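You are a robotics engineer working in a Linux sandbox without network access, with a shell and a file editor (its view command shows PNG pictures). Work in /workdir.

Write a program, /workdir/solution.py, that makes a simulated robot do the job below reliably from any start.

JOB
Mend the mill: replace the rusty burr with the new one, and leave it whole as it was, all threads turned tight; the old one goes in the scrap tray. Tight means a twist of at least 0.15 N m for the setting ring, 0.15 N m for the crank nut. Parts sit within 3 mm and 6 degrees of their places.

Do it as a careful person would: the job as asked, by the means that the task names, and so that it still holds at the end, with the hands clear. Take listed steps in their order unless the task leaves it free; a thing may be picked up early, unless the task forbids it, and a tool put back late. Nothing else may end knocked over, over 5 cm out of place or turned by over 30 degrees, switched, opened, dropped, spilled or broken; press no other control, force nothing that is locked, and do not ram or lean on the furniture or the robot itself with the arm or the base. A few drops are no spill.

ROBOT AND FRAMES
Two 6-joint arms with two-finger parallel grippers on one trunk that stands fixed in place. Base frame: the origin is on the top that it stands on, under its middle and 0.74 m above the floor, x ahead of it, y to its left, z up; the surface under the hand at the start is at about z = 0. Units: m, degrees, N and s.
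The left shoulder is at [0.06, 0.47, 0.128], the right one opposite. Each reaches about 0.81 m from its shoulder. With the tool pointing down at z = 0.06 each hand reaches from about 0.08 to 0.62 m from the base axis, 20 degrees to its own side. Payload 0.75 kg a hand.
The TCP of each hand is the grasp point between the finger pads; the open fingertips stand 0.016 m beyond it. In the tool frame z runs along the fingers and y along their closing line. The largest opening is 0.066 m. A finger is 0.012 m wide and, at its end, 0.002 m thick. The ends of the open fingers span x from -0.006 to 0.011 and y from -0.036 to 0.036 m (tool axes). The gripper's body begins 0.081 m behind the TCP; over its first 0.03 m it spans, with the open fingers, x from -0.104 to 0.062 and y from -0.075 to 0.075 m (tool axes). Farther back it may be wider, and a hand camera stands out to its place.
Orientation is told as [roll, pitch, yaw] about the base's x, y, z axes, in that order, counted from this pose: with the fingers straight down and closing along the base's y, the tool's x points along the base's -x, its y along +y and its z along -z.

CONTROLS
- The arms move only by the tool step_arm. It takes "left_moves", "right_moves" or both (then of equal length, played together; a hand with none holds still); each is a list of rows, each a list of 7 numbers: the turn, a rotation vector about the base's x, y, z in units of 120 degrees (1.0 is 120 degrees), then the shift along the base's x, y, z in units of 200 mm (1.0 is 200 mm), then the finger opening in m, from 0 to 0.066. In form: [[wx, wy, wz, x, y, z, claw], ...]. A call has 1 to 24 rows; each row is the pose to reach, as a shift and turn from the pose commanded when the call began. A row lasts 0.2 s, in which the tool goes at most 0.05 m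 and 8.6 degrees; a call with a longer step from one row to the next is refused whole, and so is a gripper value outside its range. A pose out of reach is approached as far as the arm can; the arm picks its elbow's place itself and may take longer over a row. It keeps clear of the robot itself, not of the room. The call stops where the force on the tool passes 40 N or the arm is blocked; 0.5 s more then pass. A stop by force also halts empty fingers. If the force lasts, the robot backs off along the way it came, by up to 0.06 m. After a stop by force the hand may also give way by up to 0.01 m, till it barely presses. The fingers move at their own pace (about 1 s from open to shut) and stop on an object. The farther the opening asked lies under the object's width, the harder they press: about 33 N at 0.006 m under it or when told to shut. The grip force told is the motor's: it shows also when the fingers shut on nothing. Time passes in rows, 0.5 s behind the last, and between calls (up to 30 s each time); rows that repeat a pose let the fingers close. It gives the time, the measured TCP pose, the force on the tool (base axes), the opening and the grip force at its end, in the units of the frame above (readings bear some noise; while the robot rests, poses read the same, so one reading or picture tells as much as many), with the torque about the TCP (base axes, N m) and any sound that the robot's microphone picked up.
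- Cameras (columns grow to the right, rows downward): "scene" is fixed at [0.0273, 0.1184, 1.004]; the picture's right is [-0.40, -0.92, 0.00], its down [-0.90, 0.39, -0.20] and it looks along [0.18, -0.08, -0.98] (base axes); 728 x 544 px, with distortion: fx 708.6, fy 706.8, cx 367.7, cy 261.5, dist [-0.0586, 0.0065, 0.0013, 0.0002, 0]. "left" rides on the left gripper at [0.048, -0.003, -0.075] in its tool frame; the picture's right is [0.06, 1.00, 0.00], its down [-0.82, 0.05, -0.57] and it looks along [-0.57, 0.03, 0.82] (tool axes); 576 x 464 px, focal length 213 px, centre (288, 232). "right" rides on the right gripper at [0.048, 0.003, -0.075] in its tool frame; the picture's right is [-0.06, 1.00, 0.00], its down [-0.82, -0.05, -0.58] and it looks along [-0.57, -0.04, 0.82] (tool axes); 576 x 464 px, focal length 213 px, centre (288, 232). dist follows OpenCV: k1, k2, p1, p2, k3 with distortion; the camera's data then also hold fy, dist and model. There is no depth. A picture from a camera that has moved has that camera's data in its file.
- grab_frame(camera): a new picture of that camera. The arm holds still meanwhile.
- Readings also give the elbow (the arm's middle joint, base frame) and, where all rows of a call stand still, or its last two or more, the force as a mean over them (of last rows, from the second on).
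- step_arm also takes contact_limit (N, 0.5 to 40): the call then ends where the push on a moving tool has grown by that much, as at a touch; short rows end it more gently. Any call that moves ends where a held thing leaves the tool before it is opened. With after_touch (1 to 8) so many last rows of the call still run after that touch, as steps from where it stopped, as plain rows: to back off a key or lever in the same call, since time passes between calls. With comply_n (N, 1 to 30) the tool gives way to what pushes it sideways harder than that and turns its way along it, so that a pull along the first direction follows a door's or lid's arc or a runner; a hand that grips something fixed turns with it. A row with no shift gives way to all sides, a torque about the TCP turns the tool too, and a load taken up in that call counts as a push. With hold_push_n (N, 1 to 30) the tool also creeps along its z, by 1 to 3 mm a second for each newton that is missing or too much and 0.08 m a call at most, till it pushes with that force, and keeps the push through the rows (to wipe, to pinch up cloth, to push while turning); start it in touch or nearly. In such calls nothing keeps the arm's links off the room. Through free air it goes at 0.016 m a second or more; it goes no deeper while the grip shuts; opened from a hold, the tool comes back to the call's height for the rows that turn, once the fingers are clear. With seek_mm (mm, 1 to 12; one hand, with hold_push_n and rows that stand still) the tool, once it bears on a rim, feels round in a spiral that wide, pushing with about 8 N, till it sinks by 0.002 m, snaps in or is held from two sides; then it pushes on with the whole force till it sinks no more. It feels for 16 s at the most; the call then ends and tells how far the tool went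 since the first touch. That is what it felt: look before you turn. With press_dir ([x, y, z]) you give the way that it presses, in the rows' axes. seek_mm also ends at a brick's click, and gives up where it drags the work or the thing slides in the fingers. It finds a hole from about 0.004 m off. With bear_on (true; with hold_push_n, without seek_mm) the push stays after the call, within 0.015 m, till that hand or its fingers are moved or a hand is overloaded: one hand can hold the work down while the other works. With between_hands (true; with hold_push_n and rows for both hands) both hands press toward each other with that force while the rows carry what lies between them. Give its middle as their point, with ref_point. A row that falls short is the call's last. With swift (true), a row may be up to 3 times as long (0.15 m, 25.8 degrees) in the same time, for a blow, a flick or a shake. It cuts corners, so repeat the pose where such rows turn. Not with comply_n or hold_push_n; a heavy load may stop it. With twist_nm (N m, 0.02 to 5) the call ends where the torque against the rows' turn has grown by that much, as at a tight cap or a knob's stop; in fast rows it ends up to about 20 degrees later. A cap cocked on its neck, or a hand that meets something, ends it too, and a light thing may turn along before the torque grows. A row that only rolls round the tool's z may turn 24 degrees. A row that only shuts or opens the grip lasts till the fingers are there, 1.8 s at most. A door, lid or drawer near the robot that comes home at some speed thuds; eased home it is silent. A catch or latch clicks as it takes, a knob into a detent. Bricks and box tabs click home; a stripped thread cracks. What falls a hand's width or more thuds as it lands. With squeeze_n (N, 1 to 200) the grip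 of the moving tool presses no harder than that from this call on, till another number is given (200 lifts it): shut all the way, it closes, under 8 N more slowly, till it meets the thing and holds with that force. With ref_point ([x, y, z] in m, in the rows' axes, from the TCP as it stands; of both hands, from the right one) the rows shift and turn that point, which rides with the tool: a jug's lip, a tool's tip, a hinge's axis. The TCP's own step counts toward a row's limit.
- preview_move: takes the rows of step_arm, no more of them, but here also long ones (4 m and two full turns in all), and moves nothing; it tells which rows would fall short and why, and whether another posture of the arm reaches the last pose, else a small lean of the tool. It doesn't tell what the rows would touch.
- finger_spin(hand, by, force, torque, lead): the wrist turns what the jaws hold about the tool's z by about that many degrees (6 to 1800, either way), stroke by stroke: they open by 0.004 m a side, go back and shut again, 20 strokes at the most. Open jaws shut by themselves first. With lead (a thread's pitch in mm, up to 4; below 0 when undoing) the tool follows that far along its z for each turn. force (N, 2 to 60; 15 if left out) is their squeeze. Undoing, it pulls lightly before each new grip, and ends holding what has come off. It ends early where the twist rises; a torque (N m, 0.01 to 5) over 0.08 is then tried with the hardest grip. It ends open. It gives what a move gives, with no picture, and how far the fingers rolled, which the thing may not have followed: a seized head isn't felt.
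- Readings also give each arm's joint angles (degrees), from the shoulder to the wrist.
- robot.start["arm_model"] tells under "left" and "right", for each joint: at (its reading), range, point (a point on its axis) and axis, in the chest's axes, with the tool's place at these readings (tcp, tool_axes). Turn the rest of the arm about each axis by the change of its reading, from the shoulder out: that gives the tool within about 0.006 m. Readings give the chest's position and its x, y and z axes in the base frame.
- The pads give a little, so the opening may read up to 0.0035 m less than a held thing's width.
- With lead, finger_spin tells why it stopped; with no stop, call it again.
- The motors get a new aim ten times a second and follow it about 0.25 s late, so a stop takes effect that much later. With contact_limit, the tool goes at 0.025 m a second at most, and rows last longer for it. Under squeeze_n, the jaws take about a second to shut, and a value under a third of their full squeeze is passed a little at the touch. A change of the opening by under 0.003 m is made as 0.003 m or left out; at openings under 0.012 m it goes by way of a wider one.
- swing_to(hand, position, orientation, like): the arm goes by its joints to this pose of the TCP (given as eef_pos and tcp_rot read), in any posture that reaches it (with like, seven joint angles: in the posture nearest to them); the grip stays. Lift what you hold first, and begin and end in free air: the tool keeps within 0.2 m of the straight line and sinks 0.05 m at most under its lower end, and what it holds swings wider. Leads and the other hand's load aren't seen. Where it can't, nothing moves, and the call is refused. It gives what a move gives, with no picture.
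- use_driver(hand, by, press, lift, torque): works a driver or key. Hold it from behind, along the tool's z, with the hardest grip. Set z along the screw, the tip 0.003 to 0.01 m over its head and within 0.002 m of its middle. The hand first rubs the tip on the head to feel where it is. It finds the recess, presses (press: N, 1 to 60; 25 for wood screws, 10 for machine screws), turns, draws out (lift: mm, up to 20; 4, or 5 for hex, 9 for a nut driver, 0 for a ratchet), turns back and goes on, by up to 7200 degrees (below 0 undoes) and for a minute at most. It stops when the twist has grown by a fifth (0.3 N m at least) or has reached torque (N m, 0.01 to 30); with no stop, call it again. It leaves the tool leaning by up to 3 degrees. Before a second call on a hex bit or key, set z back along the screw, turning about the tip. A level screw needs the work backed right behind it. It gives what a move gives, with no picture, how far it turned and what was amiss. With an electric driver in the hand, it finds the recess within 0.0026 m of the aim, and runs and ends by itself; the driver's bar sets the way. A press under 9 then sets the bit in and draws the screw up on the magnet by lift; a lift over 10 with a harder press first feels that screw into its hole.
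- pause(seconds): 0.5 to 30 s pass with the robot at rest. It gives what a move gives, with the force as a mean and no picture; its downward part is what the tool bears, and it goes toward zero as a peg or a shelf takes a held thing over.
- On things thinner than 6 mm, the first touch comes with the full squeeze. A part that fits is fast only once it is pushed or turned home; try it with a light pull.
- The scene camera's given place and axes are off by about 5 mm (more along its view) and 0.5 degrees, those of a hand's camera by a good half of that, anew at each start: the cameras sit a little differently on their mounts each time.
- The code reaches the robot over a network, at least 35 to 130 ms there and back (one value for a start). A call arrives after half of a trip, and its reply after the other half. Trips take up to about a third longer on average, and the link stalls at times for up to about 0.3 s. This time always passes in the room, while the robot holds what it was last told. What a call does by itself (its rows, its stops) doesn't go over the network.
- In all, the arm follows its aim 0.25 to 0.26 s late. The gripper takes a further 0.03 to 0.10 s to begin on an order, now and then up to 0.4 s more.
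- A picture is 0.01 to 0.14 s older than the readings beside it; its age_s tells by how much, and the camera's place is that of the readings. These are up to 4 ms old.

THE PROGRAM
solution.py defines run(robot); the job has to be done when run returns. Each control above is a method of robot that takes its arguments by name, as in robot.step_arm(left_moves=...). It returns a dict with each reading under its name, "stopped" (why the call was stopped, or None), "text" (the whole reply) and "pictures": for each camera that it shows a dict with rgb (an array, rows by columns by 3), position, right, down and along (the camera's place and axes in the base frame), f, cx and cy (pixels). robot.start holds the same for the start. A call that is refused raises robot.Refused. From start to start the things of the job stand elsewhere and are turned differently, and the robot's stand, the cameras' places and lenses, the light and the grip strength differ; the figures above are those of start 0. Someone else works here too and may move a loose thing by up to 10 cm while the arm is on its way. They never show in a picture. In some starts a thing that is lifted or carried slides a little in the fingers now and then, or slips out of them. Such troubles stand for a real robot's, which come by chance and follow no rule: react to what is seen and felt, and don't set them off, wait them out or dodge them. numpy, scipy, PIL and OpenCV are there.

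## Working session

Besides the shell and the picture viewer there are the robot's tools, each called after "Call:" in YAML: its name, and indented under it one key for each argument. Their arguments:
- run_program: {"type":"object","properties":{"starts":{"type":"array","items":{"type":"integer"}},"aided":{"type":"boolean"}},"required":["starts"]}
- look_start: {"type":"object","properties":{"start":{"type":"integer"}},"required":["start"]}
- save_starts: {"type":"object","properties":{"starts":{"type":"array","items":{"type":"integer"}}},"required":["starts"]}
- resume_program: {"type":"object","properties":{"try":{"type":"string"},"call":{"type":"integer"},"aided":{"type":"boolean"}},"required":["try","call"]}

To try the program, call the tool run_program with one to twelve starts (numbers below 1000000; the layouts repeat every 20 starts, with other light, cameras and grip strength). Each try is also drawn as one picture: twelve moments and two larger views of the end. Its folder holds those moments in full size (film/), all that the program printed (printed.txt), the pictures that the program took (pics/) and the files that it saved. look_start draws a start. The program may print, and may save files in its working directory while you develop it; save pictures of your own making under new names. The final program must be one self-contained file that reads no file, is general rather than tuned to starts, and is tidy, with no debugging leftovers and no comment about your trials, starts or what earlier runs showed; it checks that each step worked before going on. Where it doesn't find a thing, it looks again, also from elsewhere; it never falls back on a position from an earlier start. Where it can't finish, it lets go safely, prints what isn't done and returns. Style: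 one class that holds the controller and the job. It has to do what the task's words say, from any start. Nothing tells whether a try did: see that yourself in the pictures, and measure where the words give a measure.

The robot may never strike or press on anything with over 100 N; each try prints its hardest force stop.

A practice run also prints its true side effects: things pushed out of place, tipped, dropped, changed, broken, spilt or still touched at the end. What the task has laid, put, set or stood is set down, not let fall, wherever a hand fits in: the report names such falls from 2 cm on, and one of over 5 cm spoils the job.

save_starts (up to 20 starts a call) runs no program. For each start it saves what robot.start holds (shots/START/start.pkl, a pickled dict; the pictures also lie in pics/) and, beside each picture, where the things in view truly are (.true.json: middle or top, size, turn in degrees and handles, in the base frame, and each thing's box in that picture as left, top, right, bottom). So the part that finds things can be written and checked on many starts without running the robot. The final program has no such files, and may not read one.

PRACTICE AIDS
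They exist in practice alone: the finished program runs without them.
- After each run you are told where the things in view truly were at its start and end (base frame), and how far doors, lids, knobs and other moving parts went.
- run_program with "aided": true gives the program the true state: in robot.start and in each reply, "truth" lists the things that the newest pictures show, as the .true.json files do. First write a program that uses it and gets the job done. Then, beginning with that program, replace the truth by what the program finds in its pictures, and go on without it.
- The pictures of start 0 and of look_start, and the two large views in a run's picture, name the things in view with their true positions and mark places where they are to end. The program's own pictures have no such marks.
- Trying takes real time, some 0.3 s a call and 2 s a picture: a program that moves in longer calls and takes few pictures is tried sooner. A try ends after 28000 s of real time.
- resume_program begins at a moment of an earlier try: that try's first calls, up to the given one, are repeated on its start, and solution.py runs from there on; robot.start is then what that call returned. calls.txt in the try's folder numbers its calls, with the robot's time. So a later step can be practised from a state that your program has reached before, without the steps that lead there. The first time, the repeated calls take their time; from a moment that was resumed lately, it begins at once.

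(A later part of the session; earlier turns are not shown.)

```bash
cd /workdir; cat src/p2_arm.py
```

```text
class MillMender:
    """The controller of both arms, and the job."""

    def __init__(self, robot):
        self.robot = robot
        self.reading = robot.start
        self.model = {hand: self.arm_model(hand) for hand in SIDE}
        self.mount = {hand: np.linalg.solve(self.read_pose(hand), self.camera_pose(robot.start['pictures'][hand]))
                      for hand in SIDE}
        self.calibration = np.zeros(36)
        self.spread = np.diag(np.r_[ARM_SPREAD, ARM_SPREAD, np.zeros(6)] ** 2)
        self.command = {hand: self.motors(hand) for hand in SIDE}
        self.aim = dict(self.command)
        self.opening = {hand: OPEN for hand in SIDE}
        self.scene_shift = np.zeros(3)
        self.mounted = ['rusty burr', 'spring', 'ring', 'crank', 'nut']
        self.standing = {}
        self.tray = None
        self.held = {hand: None for hand in SIDE}
        self.crank_turn = 0.0
        self.unscrewed = {name: 0.0 for name in THREAD}

    # ---- kinematics

    def arm_model(self, hand):
        """An arm's joints as (reading, point, axis) and its tool's pose at these readings."""
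        given = self.reading['arm_model'][hand]
        chest = np.array(self.reading['chest position'])
        points, axes = np.array(given['point'])[JOINTS] + chest, np.array(given['axis'])[JOINTS]
        tool = np.eye(4)
        tool[:3, :3] = Rotation.from_matrix(np.array(given['tool_axes']).T).as_matrix()
        tool[:3, 3] = points[5] = given['tcp'] + chest
        axes[5] = tool[:3, 2] * np.sign(axes[5] @ tool[:3, 2])
        return list(zip(np.radians(given['at'])[JOINTS], points, axes / np.linalg.norm(axes, axis=1)[:, None])), tool

    def chain(self, hand, angles):
        """The tool's pose, and the joints' points and axes, at these angles."""
        joints, tool = self.model[hand]
        pose, points, axes = np.eye(4), [], []
        for (rest, point, axis), angle in zip(joints, angles):
            points.append(apply(pose, point))
            axes.append(pose[:3, :3] @ axis)
            turn = twist(np.r_[0, 0, 0, axis * (angle - rest)])
            turn[:3, 3] = point - turn[:3, :3] @ point
            pose = pose @ turn
        return pose @ tool, np.array(points), np.array(axes)

    def solve(self, hand, goal, angles):
        """The joint angles near the given ones that put the tool at a pose."""
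        for _ in range(60):
            pose, points, axes = self.chain(hand, angles)
            miss = (gap(pose, goal).reshape(2, 3) @ pose[:3, :3].T).ravel()
            if np.abs(miss).max() < 1e-6:
                return angles
            step = np.linalg.solve(np.c_[np.cross(axes, pose[:3, 3] - points), axes].T, miss)
            angles = angles + step * min(1, 0.25 / np.abs(step).max())
        raise RuntimeError(f'a pose is out of the {hand} arm\'s reach')

    def load(self, hand, angles):
        """The torques that the arm's own weight puts on its joints."""
        pose, points, axes = self.chain(hand, angles)
        links = ((1, 7.85, points[1] + points[2]), (2, 7.36, points[2] + points[4]), (4, 8.83, points[4] + pose[:3, 3]))
        torques = np.zeros(6)
        for last, weight, ends in links:
            torques[:last + 1] += (np.cross(ends / 2 - points, (0, 0, -weight)) * axes).sum(1)[:last + 1]
        return torques

    def offsets(self, hand, angles, calibration):
        """How far the joints truly stand from the motors' readings."""
        values = calibration[ARM_VALUES[hand]]
        return values[:6] + np.array([0, values[6], values[7], 0, values[8], 0]) * self.load(hand, angles)

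    def true_pose(self, hand, angles, calibration):
        """Where the tool truly is at these readings."""
        return self.chain(hand, angles + self.offsets(hand, angles, calibration))[0]

    def read_pose(self, hand):
        """The tool's pose as the motors tell it."""
        pose = frame(*self.reading[hand + '_eef_pos'])
        pose[:3, :3] = Rotation.from_euler('xyz', self.reading[hand + '_tcp_rot'], degrees=True).as_matrix()
        return pose @ FINGERS_DOWN

    def motors(self, hand):
        """The joints' readings, refined by the tool's pose, which is told more finely."""
        return self.solve(hand, self.read_pose(hand), np.radians(self.reading[hand + '_joint angles'])[JOINTS])

    def tool(self, hand):
        """Where the tool truly is now."""
        return self.true_pose(hand, self.motors(hand), self.calibration)

    def shoulder(self, hand):
        """The point that an arm's reach counts from."""
        return self.model[hand][0][1][1]

    def bearing(self, hand, pose):
        """The direction from a shoulder to a pose, seen from above."""
        x, y, _ = pose[:3, 3] - self.shoulder(hand)
        return np.arctan2(y, x)

    def distance(self, hand, pose):
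        """How far a pose is from a shoulder, seen from above."""
        return np.linalg.norm(pose[:2, 3] - self.shoulder(hand)[:2])

    def stretch(self, hand, pose):
        """How far the wrist is from the shoulder with the tool at a pose."""
        return np.linalg.norm(apply(pose, np.array([0, 0, -WRIST])) - self.shoulder(hand))

    def reachable(self, hand, pose, pivot=None):
        """A tool pose, leant about a point (the pads' middle unless given) just enough to be in reach."""
        bearing = self.bearing(hand, pose)
        pivot = frame(*(apply(pose, PADS) if pivot is None else pivot), bearing)
        for lean in np.arange(0, 50, 0.25) * DEG:
            leant = pivot @ twist([0, 0, 0, 0, -lean, 0]) @ np.linalg.solve(pivot, pose)
            if self.stretch(hand, leant) <= REACH:
                return leant
        raise RuntimeError(f'a place is out of the {hand} arm\'s reach')

    def motors_for(self, hand, pose):
        """The readings at which the tool truly has this pose."""
        bearing = self.bearing(hand, pose)
        roll = wrap(bearing - heading(pose @ FINGERS_DOWN))
        angles = self.solve(hand, pose, np.array([SIDE[hand] * bearing, 0.3, 1.2, 0.0, 1.5, SIDE[hand] * roll]))
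        angles = angles - self.offsets(hand, angles, self.calibration)
        angles[5] = np.clip(angles[5], -170 * DEG, 170 * DEG)
        return angles

    @staticmethod
    def pointing_down(point, yaw, lean=0.0):
        """A tool pose with the fingers down, leant about their closing line if asked."""
        return frame(*point, yaw) @ twist([0, 0, 0, 0, -lean, 0]) @ FINGERS_DOWN

    # ---- motion

    def call(self, name, **arguments):
        """Use one of the robot's controls and keep its readings."""
        self.reading = getattr(self.robot, name)(**arguments)
        return self.reading

    def rows_between(self, hand, start, end, pace):
        """How many rows it takes to go from one set of joint angles to another."""
        if np.abs(end - start)[:5].max() < 1e-9:
            return max(1, int(np.ceil(abs(end[5] - start[5]) / (22 * DEG))))
        poses = [self.chain(hand, angles)[0] for angles in np.linspace(start, end, 5)]
        parts = np.array([gap(*pair) for pair in zip(poses, poses[1:])]).reshape(4, 2, 3)
        return max(1, int(np.ceil(4 * (np.linalg.norm(parts, axis=2) / (pace, 7.8 * DEG)).max())))

    def drive(self, hand, targets, pace=0.035, rest=0, **options):
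        """Run an arm's command through these joint angles, at most pace metres a row."""
        path = [self.command[hand]]
        for target in targets:
            path += list(np.linspace(path[-1], target, self.rows_between(hand, path[-1], target, pace) + 1)[1:])
        path = path[1:] + path[-1:] * rest
        for first in range(0, len(path), 24):
            start = self.chain(hand, self.command[hand])[0]
            rows, before = [], np.zeros(3)
            for angles in path[first:first + 24]:
                shift, turn = gap(start, self.chain(hand, angles)[0]).reshape(2, 3) @ start[:3, :3].T
                if np.linalg.norm(turn - before) > np.pi:
                    turn = turn * (1 - 2 * np.pi / np.linalg.norm(turn))
                rows.append([*(turn / (120 * DEG)).tolist(), *(shift / 0.2).tolist(), self.opening[hand]])
                before = turn
            reply = self.call('step_arm', **{hand + '_moves': rows}, **options)
            self.command[hand] = angles
            if reply['stopped'] or any('out of reach' in key for key in reply):
                self.command[hand] = self.aim[hand] = self.motors(hand)
                raise RuntimeError(f'the {hand} arm stopped: {reply["stopped"] or "out of reach"}')

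    def command_for(self, hand, angles, way=0.0):
        """The command under which the joints come to rest at these angles, arriving from the given way (-1 to 1)."""
        return angles + SAG * self.load(hand, angles) + way * FRICTION

    def move(self, hand, *poses, **options):
        """Take the tool through true poses."""
        targets, before = [], self.motors(hand)
        for pose in poses:
            angles = self.motors_for(hand, pose)
            targets.append(self.command_for(hand, angles, np.clip((angles - before) / (0.1 * DEG), -1, 1)))
            before = self.aim[hand] = angles
        self.drive(hand, targets, **options)

    @staticmethod
    def line(start, end):
        """Poses along the straight way to the end, a centimetre apart at most."""
        six = gap(start, end)
        return [start @ twist(six * share) for share in np.linspace(0, 1, 2 + int(np.linalg.norm(six[:3]) / 0.01))[1:]]

    def settle(self, hand, pose, tolerance=0.5 * MM):
        """Bring the tool to rest at a pose in free air, correcting what friction leaves over."""
        goal = self.aim[hand] = self.motors_for(hand, pose)
        extra = np.zeros(6)
        for _ in range(8):
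            now = self.tool(hand)
            miss = pose[:3, 3] - now[:3, 3]
            if np.hypot(*miss[:2]) < tolerance and abs(miss[2]) < 3 * tolerance and \
                    np.abs(gap(now, pose)[3:]).max() < DEG:
                break
            before = goal - self.motors(hand)
            way = np.sign(before) * (np.abs(before) > np.array([0.03, 0.05, 0.05, 0.08, 0.08, 0.5]) * DEG)
            self.drive(hand, [self.command_for(hand, goal, way) + extra], rest=1)
            extra = extra + 0.5 * np.clip(goal - self.motors(hand), -0.2 * DEG, 0.2 * DEG)

    def ease(self, hand):
        """Take the lead against friction out of the command, so that the arm bears on nothing."""
        eased = self.command_for(hand, self.aim[hand])
        if not np.allclose(eased, self.command[hand], atol=1e-5):
            self.drive(hand, [eased])

    def roll(self, hand, angle):
        """Turn the tool about its own axis, anticlockwise seen from above."""
        relaxed = self.command_for(hand, self.aim[hand])
        turn = np.array([0, 0, 0, 0, 0, -SIDE[hand] * angle])
        self.aim[hand] = self.aim[hand] + turn
        self.drive(hand, [relaxed, relaxed + turn][np.allclose(relaxed, self.command[hand], atol=1e-5):], rest=1)

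    def fingers(self, hand, opening, **options):
        """Open or shut the fingers."""
        self.opening[hand] = min(opening, OPEN)
        self.drive(hand, [self.command[hand]], **options)

    def swing(self, hand, pose):
        """Swing an arm to a pose by its joints; after that its command is known exactly."""
        self.aim[hand] = self.motors_for(hand, pose)
        angles = self.command_for(hand, self.aim[hand])
        goal = self.chain(hand, angles)[0] @ FINGERS_DOWN
        reply = self.call('swing_to', hand=hand, position=goal[:3, 3].tolist(),
                          orientation=Rotation.from_matrix(goal[:3, :3]).as_euler('xyz', degrees=True).tolist(),
                          like=np.degrees(np.insert(angles, 2, 0.0)).tolist())
        self.command[hand] = self.motors(hand) if reply['stopped'] else angles

    def rise(self, hand, height):
        """Lift the tool straight up to a height, unless it is there."""
        start = self.tool(hand)
        if start[2, 3] < height - 5 * MM:
            end = frame(z=height - start[2, 3]) @ start
            self.move(hand, *(self.reachable(hand, pose) for pose in self.line(start, end)[::-2][::-1]), pace=0.025)

    def travel(self, hand, pose):
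        """Go to a pose from above, high enough to pass over the mill if the way leads near it."""
        start = self.tool(hand)
        track = np.linspace(start[:2, 3], pose[:2, 3], 12)
        near = np.linalg.norm(track - self.mill()[:2, 3], axis=1).min() < 0.16
        height = max(TRAVEL if near else 0.115, min(start[2, 3], pose[2, 3]))
        self.rise(hand, height)
        above = self.reachable(hand, frame(z=max(0.0, height - pose[2, 3])) @ pose)
        self.move(hand, above, *(self.reachable(hand, step) for step in self.line(above, pose)[::-3][::-1]))

    def park(self, hand):
        """Put an arm aside, out of the other's way and out of the scene camera's sight."""
        self.rise(hand, TRAVEL)
        self.swing(hand, self.pointing_down(self.shoulder(hand) + (0.28, 0.0, 0.13), 0.0))
```

```bash
cd /workdir; head -c 29000 src/p5_job.py
```

```text
    # ---- room for the hand

    def is_over(self, name, point, margin=0.0):
        """Whether a point lies over the board or the tray, or within a margin of it."""
        pose = self.tray if name == 'tray' else self.place(name)
        return (np.abs(np.linalg.solve(pose, np.r_[point[:2], 0, 1])[:2]) < HALF_SIZE[name] + margin).all()

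    def grounded(self, pose):
        """An upright pose on whatever lies under a pose: the board, the tray's floor or the table."""
        point = pose[:2, 3]
        height = BOARD_TOP if self.is_over('board', point) else TRAY_FLOOR if self.is_over('tray', point) else 0.0
        return frame(*point, height, heading(pose))

    @staticmethod
    def posts_of(name, pose):
        """The upright posts (x, y, radius, top) that stand for a thing."""
        posts = np.reshape(POSTS[name], (-1, 4)) * MM
        return np.insert(apply(pose, posts[:, [0, 1, 3]]), 2, posts[:, 2], axis=1)

    def obstacles(self, without=None):
        """The posts of the robot's trunk and of everything that stands around."""
        things = {**self.standing, **{name: self.place(name) for name in PLACE_VALUES},
                  **{name: self.seat(name) for name in self.mounted}}
        return np.vstack([(0, 0, 0.03, 1.0)] + [self.posts_of(*thing) for thing in things.items() if thing[0] != without])

    @staticmethod
    def apart(posts, others):
        """The least gap between two sets of posts."""
        return (np.linalg.norm(posts[:, None, :2] - others[:, :2], axis=2) - posts[:, 2:3] - others[:, 2]).min()

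    @staticmethod
    def room(pose, opening, posts):
        """The least sideways gap between the hand at a pose and the posts."""
        x, y, z = apply(np.linalg.inv(pose), np.c_[posts[:, :2], np.minimum(posts[:, 3], pose[2, 3] + 0.12)]).T
        up = FINGERTIP - z
        body = up > 0.085
        beyond = np.maximum(np.where(body, -0.104, -0.006 - 0.2 * up) - x, x - np.where(body, 0.062, 0.011 + 0.2 * up))
        beside = np.abs(y) - np.where(body, 0.075, opening / 2 + 0.003 + 0.5 * up)
        return (np.hypot(beyond.clip(0), beside.clip(0)) - posts[:, 2])[up > -0.005].min()

    def free_spot(self, hand, name, posts):
        """The pose on the board that leaves the held part and the hand the most room among the posts."""
        best = -1.0, None
        for x in np.arange(-0.08, 0.081, 0.01):
            for y in np.arange(-0.06, 0.061, 0.01):
                place = self.place('board') @ frame(x, y, BOARD_TOP)
                if not 0.2 < self.distance(hand, place) < 0.5 or np.linalg.norm((place - self.mill())[:2, 3]) < 0.18:
                    continue
                for roll in np.arange(-120, 121, 30) * DEG:
                    pose = frame(*place[:3, 3], self.bearing(hand, place) + roll)
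                    own = self.posts_of(name, pose)
                    if all(self.is_over('board', post, -0.025) for post in own):
                        space = min(self.apart(own, posts), 0.03,
                                    self.room(self.tool_for(hand, pose), WIDTH[name] + 0.016, posts))
                        best = max(best, (space + 0.04 * np.hypot(x, y) - 0.002 * abs(roll), pose),
                                   key=lambda result: result[0])
        if best[0] < 0.004:
            raise RuntimeError(f'the board has no room for the {name}')
        return best[1]

    # ---- finding things

    def views_around(self):
        """Views of the table, first by the scene camera and then by the hands from more and more places."""
        for hand in SIDE:
            self.park(hand)
        yield self.look('scene')
        for hand in ('right', 'left'):
            for x, y in ((0.28, 0.26), (0.28, 0.08), (0.16, 0.2)):
                self.travel(hand, self.pointing_down((x, -SIDE[hand] * y, 0.26), 0.0))
                yield self.look(hand)
            self.park(hand)

    def spot_all(self):
        """The poses of the mill, the board and the tray."""
        found = {}
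        for view in self.views_around():
            for name in sorted({'mill', 'board', 'tray'} - set(found)):
                pose = self.spot(view, name)
                if pose is not None:
                    found[name] = pose
            if len(found) == 3:
                return found
        raise RuntimeError('the mill, the board or the tray is not to be seen')

    def survey(self):
        """Find the mill, the board and the tray, calibrate the right arm, and find the new burr."""
        self.tray = None
        found = self.spot_all()
        self.park('left')
        for name in PLACE_VALUES:
            self.set_place(name, found[name])
        self.spread[30:, 30:] += np.tile(np.diag([0.01, 0.01, 0.0]) ** 2, (2, 2))
        self.calibrate('right')
        shift = np.mean([self.place(name)[:3, 3] - found[name][:3, 3] for name in PLACE_VALUES], axis=0)
        self.scene_shift = self.scene_shift + shift
        self.tray = frame(*shift) @ found['tray']
        self.standing['new burr'] = next(self.candidates('new burr', self.place('board'), 0.24))

    def survey_again(self):
        """Note where the mill, the board and the tray stand now, in case they have been moved."""
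        found = self.spot_all()
        self.park('left')
        self.tray = found['tray']
        for name in PLACE_VALUES:
            change = gap(self.place(name), found[name])
            if np.hypot(*change[:2]) > 0.008 or abs(np.sin(change[5])) > 3 * DEG:
                self.set_place(name, found[name])

    def candidates(self, name, around, span):
        """Yield the places round a pose where a part seems to stand, from one view after another."""
        taken = self.obstacles(name)
        for view in self.views_around():
            for score, pose in self.search(view, name, frame(*around[:2, 3], BOARD_TOP), span):
                if score > 0.2 and self.apart(np.array([[*pose[:2, 3], 0.0]]), taken) > 0.004:
                    self.note(name, view, pose, score)
                    self.park('left' if name != 'rusty burr' else 'right')
                    yield self.grounded(pose)
                    taken = np.vstack([taken, (*pose[:2, 3], 0.01, 0.0)])
        raise RuntimeError(f'the {name} is not to be seen')

    def locate(self, hand, name):
        """Measure a standing part's pose; if it has gone from its place, search for it."""
        if not self.inspect(hand, name, self.standing[name]):
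            self.survey_again()
            for guess in self.candidates(name, self.standing[name], 0.15):
                if self.inspect(hand, name, guess):
                    break

    def inspect(self, hand, name, guess):
        """Look at a standing part from two sides and note its pose; tells whether it was there."""
        if np.linalg.norm((guess - self.mill())[:2, 3]) < 0.1:
            return False
        self.fingers(hand, OPEN)
        yaw, _ = self.approach(hand, name, guess)
        aside = yaw - np.copysign(150 * DEG, wrap(yaw - self.bearing(hand, guess)))
        height = 0.11 if np.linalg.norm((guess - self.mill())[:2, 3]) > 0.17 else 0.21
        self.travel(hand, self.reachable(hand, self.pointing_down((*guess[:2, 3], height), aside)))
        views = [self.look(hand)]
        self.track(views[0], 'board', 2 * MM, DEG)
        score, guess = self.search(views[0], name, self.grounded(guess), 0.025)[0]
        self.note('inspect ' + name, views[0], guess, score)
        if score < 0.12:
            return False
        yaw, _ = self.approach(hand, name, self.grounded(guess))
        self.move(hand, *(self.reachable(hand, self.pointing_down((*guess[:2, 3], z), yaw)) for z in (height, 0.08)), rest=1)
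        views.append(self.look(hand))
        self.track(views[1], 'board')
        self.place_camera(views[0])
        pose, quality = self.measure(views, name, self.grounded(guess))
        self.note('inspected ' + name, views[1], pose, quality, views=views)
        if quality > 0.35:
            self.standing[name] = pose
        return quality > 0.35

    def measure(self, views, name, guess):
        """A standing part's pose from close views, and how well it fits. It may lean on an edge or a peg."""
        results = []
        for tilt in [0] + list(16 * DEG * np.exp(2j * np.pi * np.arange(8) / 8)):
            start = self.scan(views[-1], SHAPES[name], guess @ twist([0, 0, 0, tilt.real, tilt.imag, 0]), 0.012)[0][1]
            spread = self.about(GRASP[name] / 2, [2 * MM, 2 * MM, (4 if tilt else 1.5) * MM,
                                                  *[(5 if tilt else 1) * DEG] * 2, 3 * DEG])
            pose, quality, _ = self.fit(views, SHAPES[name], start, spread, (6, 4, 3, 2, 1.5))
            results.append((pose, quality - 0.1) if tilt else (frame(*pose[:3, 3], heading(pose)), quality))
            if results[0][1] > 0.6:
                break
        return max(results, key=lambda result: result[1])

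    @staticmethod
    def about(height, spreads):
        """The covariance of a part's pose, from the spreads of its shift and its turn about a point of its axis."""
        lever = np.eye(6)
        lever[0, 4], lever[1, 3] = -height, height
        return lever @ np.diag(spreads) ** 2 @ lever.T

    # ---- holding things

    def tool_for(self, hand, pose):
        """The tool pose that puts the held part at a pose."""
        return self.reachable(hand, pose @ np.linalg.inv(self.held[hand][1]), pose[:3, 3])

    def held_pose(self, hand):
        """Where the held part is now."""
        return self.tool(hand) @ self.held[hand][1]

    def yaw_at(self, hand, name, mill):
        """The way that the hand faces when it handles a part at the mill."""
        return heading(mill) if name == 'crank' else self.bearing(hand, mill)

    def lean_for(self, hand, name, mill):
        """The lean with which a part has to be held, so that the arm can lift it over the shaft's tip."""
        point, yaw = (*mill[:2, 3], SHAFT_TOP + 0.010 + GRASP[name]), self.yaw_at(hand, name, mill)
        leans = np.arange(0, 25) * DEG * np.sign(np.cos(yaw - self.bearing(hand, mill)))
        return next((lean for lean in leans if self.stretch(hand, self.pointing_down(point, yaw, lean)) <= REACH), leans[-1])

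    def grasp(self, name, pose, yaw, lean):
        """The tool pose that grips a part with the hand turned to a yaw; the fingertips stay clear of the ground."""
        height = max(GRASP[name], FINGERTIP + (0.0025 if pose[2, 3] < 0.03 else 0.0))
        return pose @ self.pointing_down((0, 0, height), yaw - heading(pose), lean)

    def approach(self, hand, name, pose):
        """The yaw and lean with which the hand best takes a standing part."""
        lean = 0.0 if name == 'rusty burr' else self.lean_for(hand, name, self.mill())
        if name == 'crank':
            return heading(pose), lean
        bearing, posts = self.bearing(hand, pose), self.obstacles(name)
        return bearing + max(np.arange(-135, 136, 15) * DEG, key=lambda roll: min(
            self.room(self.grasp(name, pose, bearing + roll, lean), WIDTH[name] + 0.018, posts), 0.02) - 0.001 * abs(roll)), lean

    def grips(self, hand, name):
        """Whether the fingers stand as far apart as a part is wide."""
        return abs(self.reading[hand + '_width'] - WIDTH[name]) < 0.0035

    def shut_on(self, hand, name, squeeze):
        """Shut the fingers and check that the part is between them."""
        self.fingers(hand, 0.0, squeeze_n=squeeze)
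        if not self.grips(hand, name):
            raise RuntimeError(f'the {name} is not between the fingers')

    def take_hold(self, hand, name, pose):
        """Note that the fingers have a part that was at a pose; the pads have centred it."""
        upright = self.tool(hand) @ FINGERS_DOWN
        if name != 'crank':
            pose = pose @ frame(yaw=heading(upright) - heading(pose))
        self.held[hand] = name, FINGERS_DOWN @ twist(gap(upright, pose) * (1, 0, 1, 0, 1, 1))
        self.standing.pop(name, None)
        if name in self.mounted:
            self.mounted.remove(name)

    def check_hold(self, hand, view):
        """Measure how the held part sits in the fingers, where it may have slid or tilted."""
        name, in_hand = self.held[hand]
        if not self.grips(hand, name):
            raise RuntimeError(f'the {name} has slipped out of the fingers')
        guess, pivot = view['tool'] @ in_hand, frame(z=GRASP[name] - 0.008)
        spread = self.about(pivot[2, 3], [1.0 * MM, 0.2 * MM, 0.7 * MM, 0.3 * DEG, 0.7 * DEG, 2 * DEG])
        pose, quality, _ = self.fit([view], SHAPES[name], guess, spread)
        for x, z, tilt in SLIDES:
            slid = guess @ pivot @ twist([x * MM, 0, z * MM, 0, tilt * DEG, 0]) @ np.linalg.inv(pivot)
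            other, other_quality, _ = self.fit([view], SHAPES[name], slid, 4 * spread)
            if other_quality - 0.15 > quality:
                pose, quality = other, other_quality - 0.15
        self.note('held ' + name, view, pose, quality, change=gap(guess, pose))
        if quality > 0.35:
            self.held[hand] = name, np.linalg.solve(view['tool'], pose)

    def release(self, hand, name):
        """Ease the arm where it is and open the fingers a little round a part."""
        self.aim[hand] = self.motors(hand)
        self.ease(hand)
        self.fingers(hand, WIDTH[name] + 0.016)

    def let_go(self, hand):
        """Leave the held part where it is and draw the fingers up."""
        name, _ = self.held[hand]
        self.held[hand] = None
        self.release(hand, name)
        self.rise(hand, self.tool(hand)[2, 3] + 0.04)

    def slide(self, hand, place, end, pace=0.006, lag=0.006):
        """Move the held part up or down over a place till its foot is at a height or bears on something.

        Returns the foot's height.
        """
        foot = self.held_pose(hand)[2, 3]
        heights = np.linspace(foot, end, 2 + int(abs(end - foot) / pace))[1:]
        forces = []
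        for height in heights:
            self.move(hand, self.tool_for(hand, frame(z=height - place[2, 3]) @ place), pace=pace * 1.5)
            foot = self.held_pose(hand)[2, 3]
            forces.append(self.reading[hand + '_contact_force'][2])
            self.note('slide', None, self.held_pose(hand), 0, goal=height, hand=hand)
            if foot - height > lag and end < heights[0] or forces[-1] - max(forces[0], 0.0) > 10:
                break
        return foot

    def pick_up(self, hand, name):
        """Take a standing part, held so that it can go onto the shaft."""
        self.locate(hand, name)
        pose = self.standing[name]
        grasp = self.grasp(name, pose, *self.approach(hand, name, pose))
        above = grasp @ frame(z=-0.02)
        self.fingers(hand, WIDTH[name] + 0.018)
        self.move(hand, above)
        self.settle(hand, above, 1 * MM)
        self.move(hand, *self.line(above, grasp), pace=0.005)
        self.settle(hand, grasp)
        self.shut_on(hand, name, SQUEEZE[name])
        self.take_hold(hand, name, pose)
        self.rise(hand, 0.115)
        self.check_hold(hand, self.look(hand))

    def over_free_spot(self, hand, name):
        """Bring the held part over a bare spot of the board; returns its pose there."""
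        posts = self.obstacles()
        for _ in range(5):
            pose = self.free_spot(hand, name, posts)
            self.travel(hand, self.tool_for(hand, frame(z=0.065) @ pose))
            on_board = np.linalg.solve(self.place('board'), pose)
            view = self.watch(hand, 'board')
            self.check_hold(hand, view)
            pose = self.place('board') @ on_board
            if self.is_bare(view, self.posts_of(name, pose)):
                return pose
            posts = np.vstack([posts, self.posts_of(name, pose)])
        raise RuntimeError(f'the board has no bare spot for the {name}')

    def over_tray(self, hand):
        """Bring the held part over the middle of the tray; returns its pose there."""
        self.travel(hand, self.tool_for(hand, frame(*self.tray[:2, 3], 0.07, self.bearing(hand, self.tray))))
        view = self.look(hand)
        self.check_hold(hand, view)
        spread = np.diag([0.008, 0.008, 0.003, DEG, DEG, 2 * DEG]) ** 2
        tray, quality, _ = self.match(self.past_load(view), SHAPES['tray'], self.tray, spread)
        self.note('tray', view, tray, quality)
        if quality < 0.35:
            raise RuntimeError('the tray is not where it was')
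        return frame(*tray[:2, 3], TRAY_FLOOR, self.bearing(hand, tray))

    def put_down(self, hand, name):
        """Stand the held part on the board, or the rusty burr in the tray."""
        pose = self.over_tray(hand) if name == 'rusty burr' else self.over_free_spot(hand, name)
        self.move(hand, *self.line(self.tool(hand), self.tool_for(hand, frame(z=0.011) @ pose)), pace=0.012)
        foot = self.slide(hand, pose, pose[2, 3] - 0.008, pace=0.002, lag=0.003)
        self.note('down ' + name, None, self.held_pose(hand), 0)
        if foot > pose[2, 3] + 0.007:
            raise RuntimeError(f'something lies under the {name}')
        self.standing[name] = self.grounded(self.held_pose(hand))
        self.let_go(hand)

    # ---- the shaft

    def on_shaft(self, hand, height):
        """The held part's pose with its foot on the shaft's axis at a height."""
        name, _ = self.held[hand]
        return frame(*self.mill()[:2, 3], height, heading(self.seat(name) if name == 'crank' else self.held_pose(hand)))

    def hover(self, hand, name, turn=0.0):
        """Go over the mill with the fingers open, ready for a part, and look at it; returns the view."""
        self.fingers(hand, OPEN)
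        pose = self.pointing_down((*self.mill()[:2, 3], 0.205), self.yaw_at(hand, name, self.mill()) + turn)
        self.travel(hand, self.reachable(hand, pose))
        return self.watch(hand)

    def check_seat(self, hand, name):
        """See that the topmost part sits in the mill, from more sides if need be; if it does not, it counts as lost."""
        for turn in np.array([0, 50, -50]) * DEG:
            if self.sits(self.hover(hand, name, turn), name):
                return
        self.mounted.remove(name)
        self.standing[name] = self.mill()
        raise RuntimeError(f'the {name} does not sit in the mill')

    def look_at_crank(self, hand):
        """Measure how far the crank on the mill is turned from its place; returns its pose."""
        view = self.behind(self.hover(hand, 'crank'), [('nut', self.seat('nut'))] if 'nut' in self.mounted else [])
        place = self.mill() @ frame(z=SEAT['crank'])
        guess = self.scan(view, SHAPES['crank'], place, 1 * MM, np.arange(-35, 36) * DEG)[0][1]
        spread = np.diag([0.5 * MM, 0.5 * MM, 1 * MM, 1 * DEG, 4 * DEG, 2 * DEG]) ** 2
        pose, quality, _ = self.fit([view], SHAPES['crank'], frame(*place[:3, 3], heading(guess)), spread)
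        self.note('crank', view, pose, quality)
        if quality < 0.3:
            raise RuntimeError('the crank does not show on the mill')
        self.crank_turn = wrap(heading(pose) - heading(self.mill()))
        return pose

    def set_crank(self, hand):
        """Bring the loose crank to its lead by closing the fingers on its knob, till they all but touch it."""
        self.look_at_crank(hand)
        for _ in range(4):
            if abs(CRANK_LEAD - self.crank_turn) < 1.5 * DEG:
                return
            self.crank_turn += np.clip(CRANK_LEAD - self.crank_turn, -10 * DEG, 10 * DEG)
            above, pose = (self.reachable(hand, self.seat('crank') @ self.pointing_down(KNOB + (0, 0, z), 0.0))
                           for z in (0.035, 0.008))
            self.move(hand, above, pose, pace=0.02)
            self.settle(hand, pose, 0.7 * MM)
            self.fingers(hand, 0.025)
            self.fingers(hand, OPEN)
            self.move(hand, above)
            self.look_at_crank(hand)

    def grip_in_mill(self, hand, name, lean):
        """Grip a part where it sits in the mill, leaning by so much; returns the part's pose."""
        if name == 'crank':
            on_mill = np.linalg.solve(self.look_at_crank(hand), self.mill())
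        else:
            self.hover(hand, name)
            on_mill = np.linalg.solve(self.seat(name), self.mill())
        yaw = self.yaw_at(hand, name, self.seat(name))
        self.fingers(hand, WIDTH[name] + 0.016)
        grasp = self.grasp(name, self.seat(name), yaw, lean)
        above = self.reachable(hand, frame(z=0.192 - grasp[2, 3]) @ grasp)
        self.move(hand, above)
        self.settle(hand, above, 1 * MM)
        self.move(hand, *self.line(above, grasp), pace=0.012)
        self.watch(hand)
        self.settle(hand, self.grasp(name, self.seat(name), yaw, lean))
        self.shut_on(hand, name, SQUEEZE[name])
        return self.mill() @ np.linalg.inv(on_mill)

    def lift_off(self, hand):
        """Draw the held part up off the shaft."""
        name, _ = self.held[hand]
        place = self.on_shaft(hand, SHAFT_TOP + (0.016 if name == 'crank' else 0.010))
        self.slide(hand, place, place[2, 3], pace=0.008)
        self.settle(hand, self.tool_for(hand, place), 1.5 * MM)
        self.check_hold(hand, self.watch(hand))

    def slip_on(self, hand, name):
        """Put the held part over the shaft's tip and down to its seat, or to the start of its thread."""
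        if name in THREAD:
            self.unscrewed[name] = THREAD[name]
        if name == 'crank':
            self.crank_turn = 0.0
        rest = self.seat(name)[2, 3]
        place = frame(*self.mill()[:2, 3], SHAFT_TOP + 0.018, self.yaw_at(hand, name, self.mill()))
        self.travel(hand, self.tool_for(hand, place))
        for offset in np.array([(0, 0), (1.5, 0), (-1.5, 0), (0, 1.5), (0, -1.5), (3, 0), (-3, 0)]) * MM:
            self.check_hold(hand, self.watch(hand))
            place = self.on_shaft(hand, SHAFT_TOP + 0.005) @ frame(*offset)
            self.move(hand, self.tool_for(hand, place))
            self.settle(hand, self.tool_for(hand, place))
            if self.slide(hand, place, rest - 0.004) < min(rest + 0.004, SHAFT_TOP - 0.0035):
                self.mounted.append(name)
                self.let_go(hand)
                return
            self.slide(hand, place, SHAFT_TOP + 0.010)
        raise RuntimeError(f'the {name} does not go onto the shaft')

    # ---- threads

    def wrist_roll(self, hand):
        """How far the hand is turned anticlockwise from the middle of its range."""
        return -SIDE[hand] * self.aim[hand][5]

    def torque(self, hand):
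        """The twist that the tool feels, anticlockwise seen from above."""
        return self.reading[hand + '_torque'][2]

    def grip_thread(self, hand, name, roll, squeeze):
        """Take a new grip on the nut or the ring with the wrist at a roll; returns the grip's height on the part.

        A grip off the wrist's axis would drag the mill round, so it is taken again. It centres best with
        the fingers closing across the arm, the way that the arm yields most easily.
        """
        height = self.seat(name)[2, 3] + GRASP[name]

        def grasp(higher=0.0, turn=roll):
            yaw = self.bearing(hand, self.mill()) + turn
            return self.reachable(hand, self.pointing_down((*self.mill()[:2, 3], height + higher), yaw))

        for _ in range(4):
            self.release(hand, name)
            self.move(hand, *self.line(self.tool(hand), grasp(0.002, self.wrist_roll(hand))), pace=0.012)
            self.roll(hand, roll - self.wrist_roll(hand))
            self.watch(hand)
            self.settle(hand, grasp())
            self.aim[hand] = self.motors(hand)
            self.shut_on(hand, name, squeeze)
            back, _, down = apply(np.linalg.solve(grasp(), self.tool(hand)), PADS) - PADS
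            self.note('grip', None, None, 0, hand=hand, goal=height, back=back * 1e3, down=down * 1e3)
            if -0.0018 < back < 0.0012 and abs(down) < 0.003:
                break
        self.aim[hand] = self.motors(hand)
        return self.tool(hand)[2, 3] - self.seat(name)[2, 3]

    def turn_thread(self, hand, name, angle):
        """Turn the gripped nut or ring, anticlockwise seen from above, and keep count."""
        self.roll(hand, angle)
        self.unscrewed[name] += angle
        self.note('turn', None, None, 0, hand=hand, turned=self.unscrewed[name])

    def shift_aim(self, hand, height):
        """Let the arm aim a little higher or lower; against something firm, it pushes about 1 N a millimetre."""
        self.aim[hand] = self.solve(hand, frame(z=height) @ self.chain(hand, self.aim[hand])[0], self.aim[hand])

    def draw_back(self, hand, name):
        """Open the fingers round the nut or the ring and draw them up."""
        self.release(hand, name)
        self.rise(hand, 0.205)

    def comes_free(self, hand, name, grip_height):
        """Try whether the unscrewed part lifts off; if the mill comes along, set it back."""
        self.shut_on(hand, name, SQUEEZE[name])
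        level = self.tool(hand)[2, 3]
        for _ in range(5):
            self.shift_aim(hand, 0.003)
            self.ease(hand)
            if self.tool(hand)[2, 3] - level > 0.003:
                break
        view = self.behind(self.look(hand), [(name, self.seat(name))])
        spread = np.diag([1 * MM, 1 * MM, 3 * MM, 2 * DEG, 2 * DEG, 2 * DEG]) ** 2
        mill, quality, _ = self.fit([view], SHAPES['mill'], self.mill(), spread, (6, 4, 3, 2, 1.5))
        self.note('lifted mill', view, mill, quality, hand=hand, goal=level)
        if self.tool(hand)[2, 3] - level > 0.003 and mill[2, 3] < 0.002:
            self.take_hold(hand, name, frame(*self.mill()[:2, 3], self.tool(hand)[2, 3] - grip_height))
            return True
        self.move(hand, frame(z=level - self.tool(hand)[2, 3] - 0.002) @ self.tool(hand), rest=1)
        return False

    def unscrew(self, hand, name):
        """Undo the nut or the ring stroke by stroke, till it comes off its thread."""
        self.hover(hand, name)
        for _ in range(14):
            tight = self.unscrewed[name] < 60 * DEG
            goal = max(THREAD[name] + 90 * DEG, self.unscrewed[name] + 50 * DEG)
            grip_height = self.grip_thread(hand, name, -ROLL_LIMIT, 200 if tight else LIGHT_SQUEEZE)
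            if tight:
                self.shift_aim(hand, -0.008)
                for _ in range(4):
                    self.turn_thread(hand, name, 15 * DEG)
                self.aim[hand] = self.motors(hand)
                self.shut_on(hand, name, LIGHT_SQUEEZE)
            while (step := min(ROLL_LIMIT - self.wrist_roll(hand), goal - self.unscrewed[name], 110 * DEG)) > DEG:
                self.shift_aim(hand, LEAD[name] * step)
                self.turn_thread(hand, name, step)
            if self.unscrewed[name] > THREAD[name] + 30 * DEG and self.comes_free(hand, name, grip_height):
                return
        raise RuntimeError(f'the {name} does not come off its thread')

    def screw_down(self, hand, name, short=-np.inf):
        """Run the nut or the ring down its thread till it seats, or till it is so far short of its seat."""
        self.hover(hand, name)
        for _ in range(14):
            if self.unscrewed[name] < short + DEG:
                return
            self.grip_thread(hand, name, ROLL_LIMIT, LIGHT_SQUEEZE if self.unscrewed[name] > 2 * np.pi else SQUEEZE[name])
            self.shift_aim(hand, -0.005)
            while self.wrist_roll(hand) > 5 * DEG - ROLL_LIMIT and self.unscrewed[name] > short + DEG:
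                step = np.clip(self.unscrewed[name] - 100 * DEG, 10 * DEG, 110 * DEG)
                self.turn_thread(hand, name, -min(step, self.wrist_roll(hand) + ROLL_LIMIT))
                if self.torque(hand) > 0.14 and self.unscrewed[name] < np.pi:
                    self.unscrewed[name] = 0.0
                    return
        raise RuntimeError(f'the {name} does not seat')

    def tighten(self, hand, name):
        """Turn the seated nut or ring tight, bearing down so that the mill stays put.

        The twist that is read holds up to 0.06 N m of the arm's friction. A weak grip slips at a lower twist.
        """
        self.grip_thread(hand, name, 15 * DEG, 200)
        self.shift_aim(hand, -0.012)
        felt = []
        for _ in range(20):
            self.turn_thread(hand, name, -6 * DEG)
            felt.append(self.torque(hand))
            if len(felt) > 1 and np.mean(felt[-2:]) > 0.29 or len(felt) > 9 and np.mean(felt[-5:]) > 0.22:
                self.unscrewed[name] = 0.0
                return
        raise RuntimeError(f'the {name} does not get tight')

    # ---- the job

    def take_off(self, name):
        """Take a part off the mill and stand it on the board."""
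        hand = 'right'
        if name in THREAD and name in self.mounted:
            self.unscrew(hand, name)
        elif name in self.mounted:
            self.take_hold(hand, name, self.grip_in_mill(hand, name, self.lean_for(hand,
```

```bash
cd /workdir; tail -c +29001 src/p5_job.py
```

```text
 name, self.mill())))
        elif not self.held[hand]:
            self.locate(hand, name)
            return
        if self.is_at_shaft(hand):
            self.lift_off(hand)
        self.put_down(hand, name)
        score, _ = self.search(self.look(hand), name, self.standing[name], 0.012)[0]
        self.note('there ' + name, None, None, 0, score=score)
        if score < 0.12:
            self.locate(hand, name)

    def is_at_shaft(self, hand):
        """Whether the held part is round the shaft or right above it."""
        return np.linalg.norm((self.held_pose(hand) - self.mill())[:2, 3]) < 0.008

    def scrap(self):
        """Lift the rusty burr out of the mill with the left hand and stand it in the tray."""
        hand, name = 'left', 'rusty burr'
        self.park('right')
        if name in self.mounted:
            self.calibrate(hand)
            self.take_hold(hand, name, self.grip_in_mill(hand, name, self.lean_for(hand, name, self.mill())))
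            self.lift_off(hand)
        elif not self.held[hand] and not self.is_scrapped():
            self.pick_up(hand, name)
        if self.held[hand]:
            self.put_down(hand, name)
        self.park(hand)
        if not self.is_scrapped():
            raise RuntimeError('the rusty burr does not show in the tray')

    def put_on(self, name):
        """Fetch a part and put it on the shaft; one that is still held from a failed try is gripped anew."""
        hand = 'right'
        if self.held[hand]:
            self.put_down(hand, name)
        if name not in self.mounted:
            self.pick_up(hand, name)
            self.slip_on(hand, name)
        self.check_seat(hand, name)

    def screw_tight(self, name):
        """Screw the ring or the nut down and tight. The crank is set straight just before the nut clamps it."""
        hand = 'right'
        if name == 'nut' and self.unscrewed[name] > 0:
            self.screw_down(hand, name, 40 * DEG)
            self.draw_back(hand, name)
            self.set_crank(hand)
        self.screw_down(hand, name)
        self.tighten(hand, name)
        self.draw_back(hand, name)

    def finish(self):
        """Look the mill over and take the hands away."""
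        self.look_at_crank('right')
        self.park('right')
        if abs(self.crank_turn) > 6 * DEG:
            raise RuntimeError('the crank is askew')

    def steps(self):
        """The job, step by step: what is to be done, and the call that does it."""
        steps = [('find the things', self.survey)]
        steps += [(f'take off the {name}', self.take_off, name) for name in ('nut', 'crank', 'ring', 'spring')]
        steps.append(('scrap the rusty burr', self.scrap))
        for name in ('new burr', 'spring', 'ring', 'crank', 'nut'):
            steps.append((f'put on the {name}', self.put_on, name))
            if name in THREAD:
                steps.append((f'screw the {name} tight', self.screw_tight, name))
        return steps + [('leave the crank straight', self.finish)]

    def recover(self):
        """After a mishap: note what has slipped from the fingers, draw the hands up and look round again."""
        for hand in SIDE:
            if self.held[hand] and not self.grips(hand, self.held[hand][0]):
                name = self.held[hand][0]
                if self.is_at_shaft(hand):
                    self.mounted.append(name)
                else:
                    self.standing[name] = self.grounded(self.held_pose(hand))
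                self.held[hand] = None
            self.aim[hand] = self.motors(hand)
            if not self.held[hand] and self.opening[hand] == 0:
                self.fingers(hand, self.reading[hand + '_width'] + 0.016)
            self.rise(hand, TRAVEL)
        if self.tray is not None:
            self.survey_again()

    def attempt(self, action, *arguments):
        """Do a step, with more tries after a mishap; tells whether it got done."""
        for tries in range(5):
            try:
                if tries:
                    self.recover()
                action(*arguments)
                return True
            except (RuntimeError, np.linalg.LinAlgError, self.robot.Refused) as trouble:
                print(f'Trouble: {trouble}')
        return False

    def give_up(self):
        """Set down what is held and take the hands away."""
        self.recover()
        for hand in SIDE:
            if self.held[hand]:
                self.put_down(hand, self.held[hand][0])
            self.park(hand)

    def mend(self):
        """Do the job, or say what is left of it."""
        steps = self.steps()
        while steps and self.attempt(*steps[0][1:]):
            steps.pop(0)
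        if steps:
            self.attempt(self.give_up)
            print('Not done:', ', '.join(step[0] for step in steps))


def run(robot):
    MillMender(robot).mend()
```

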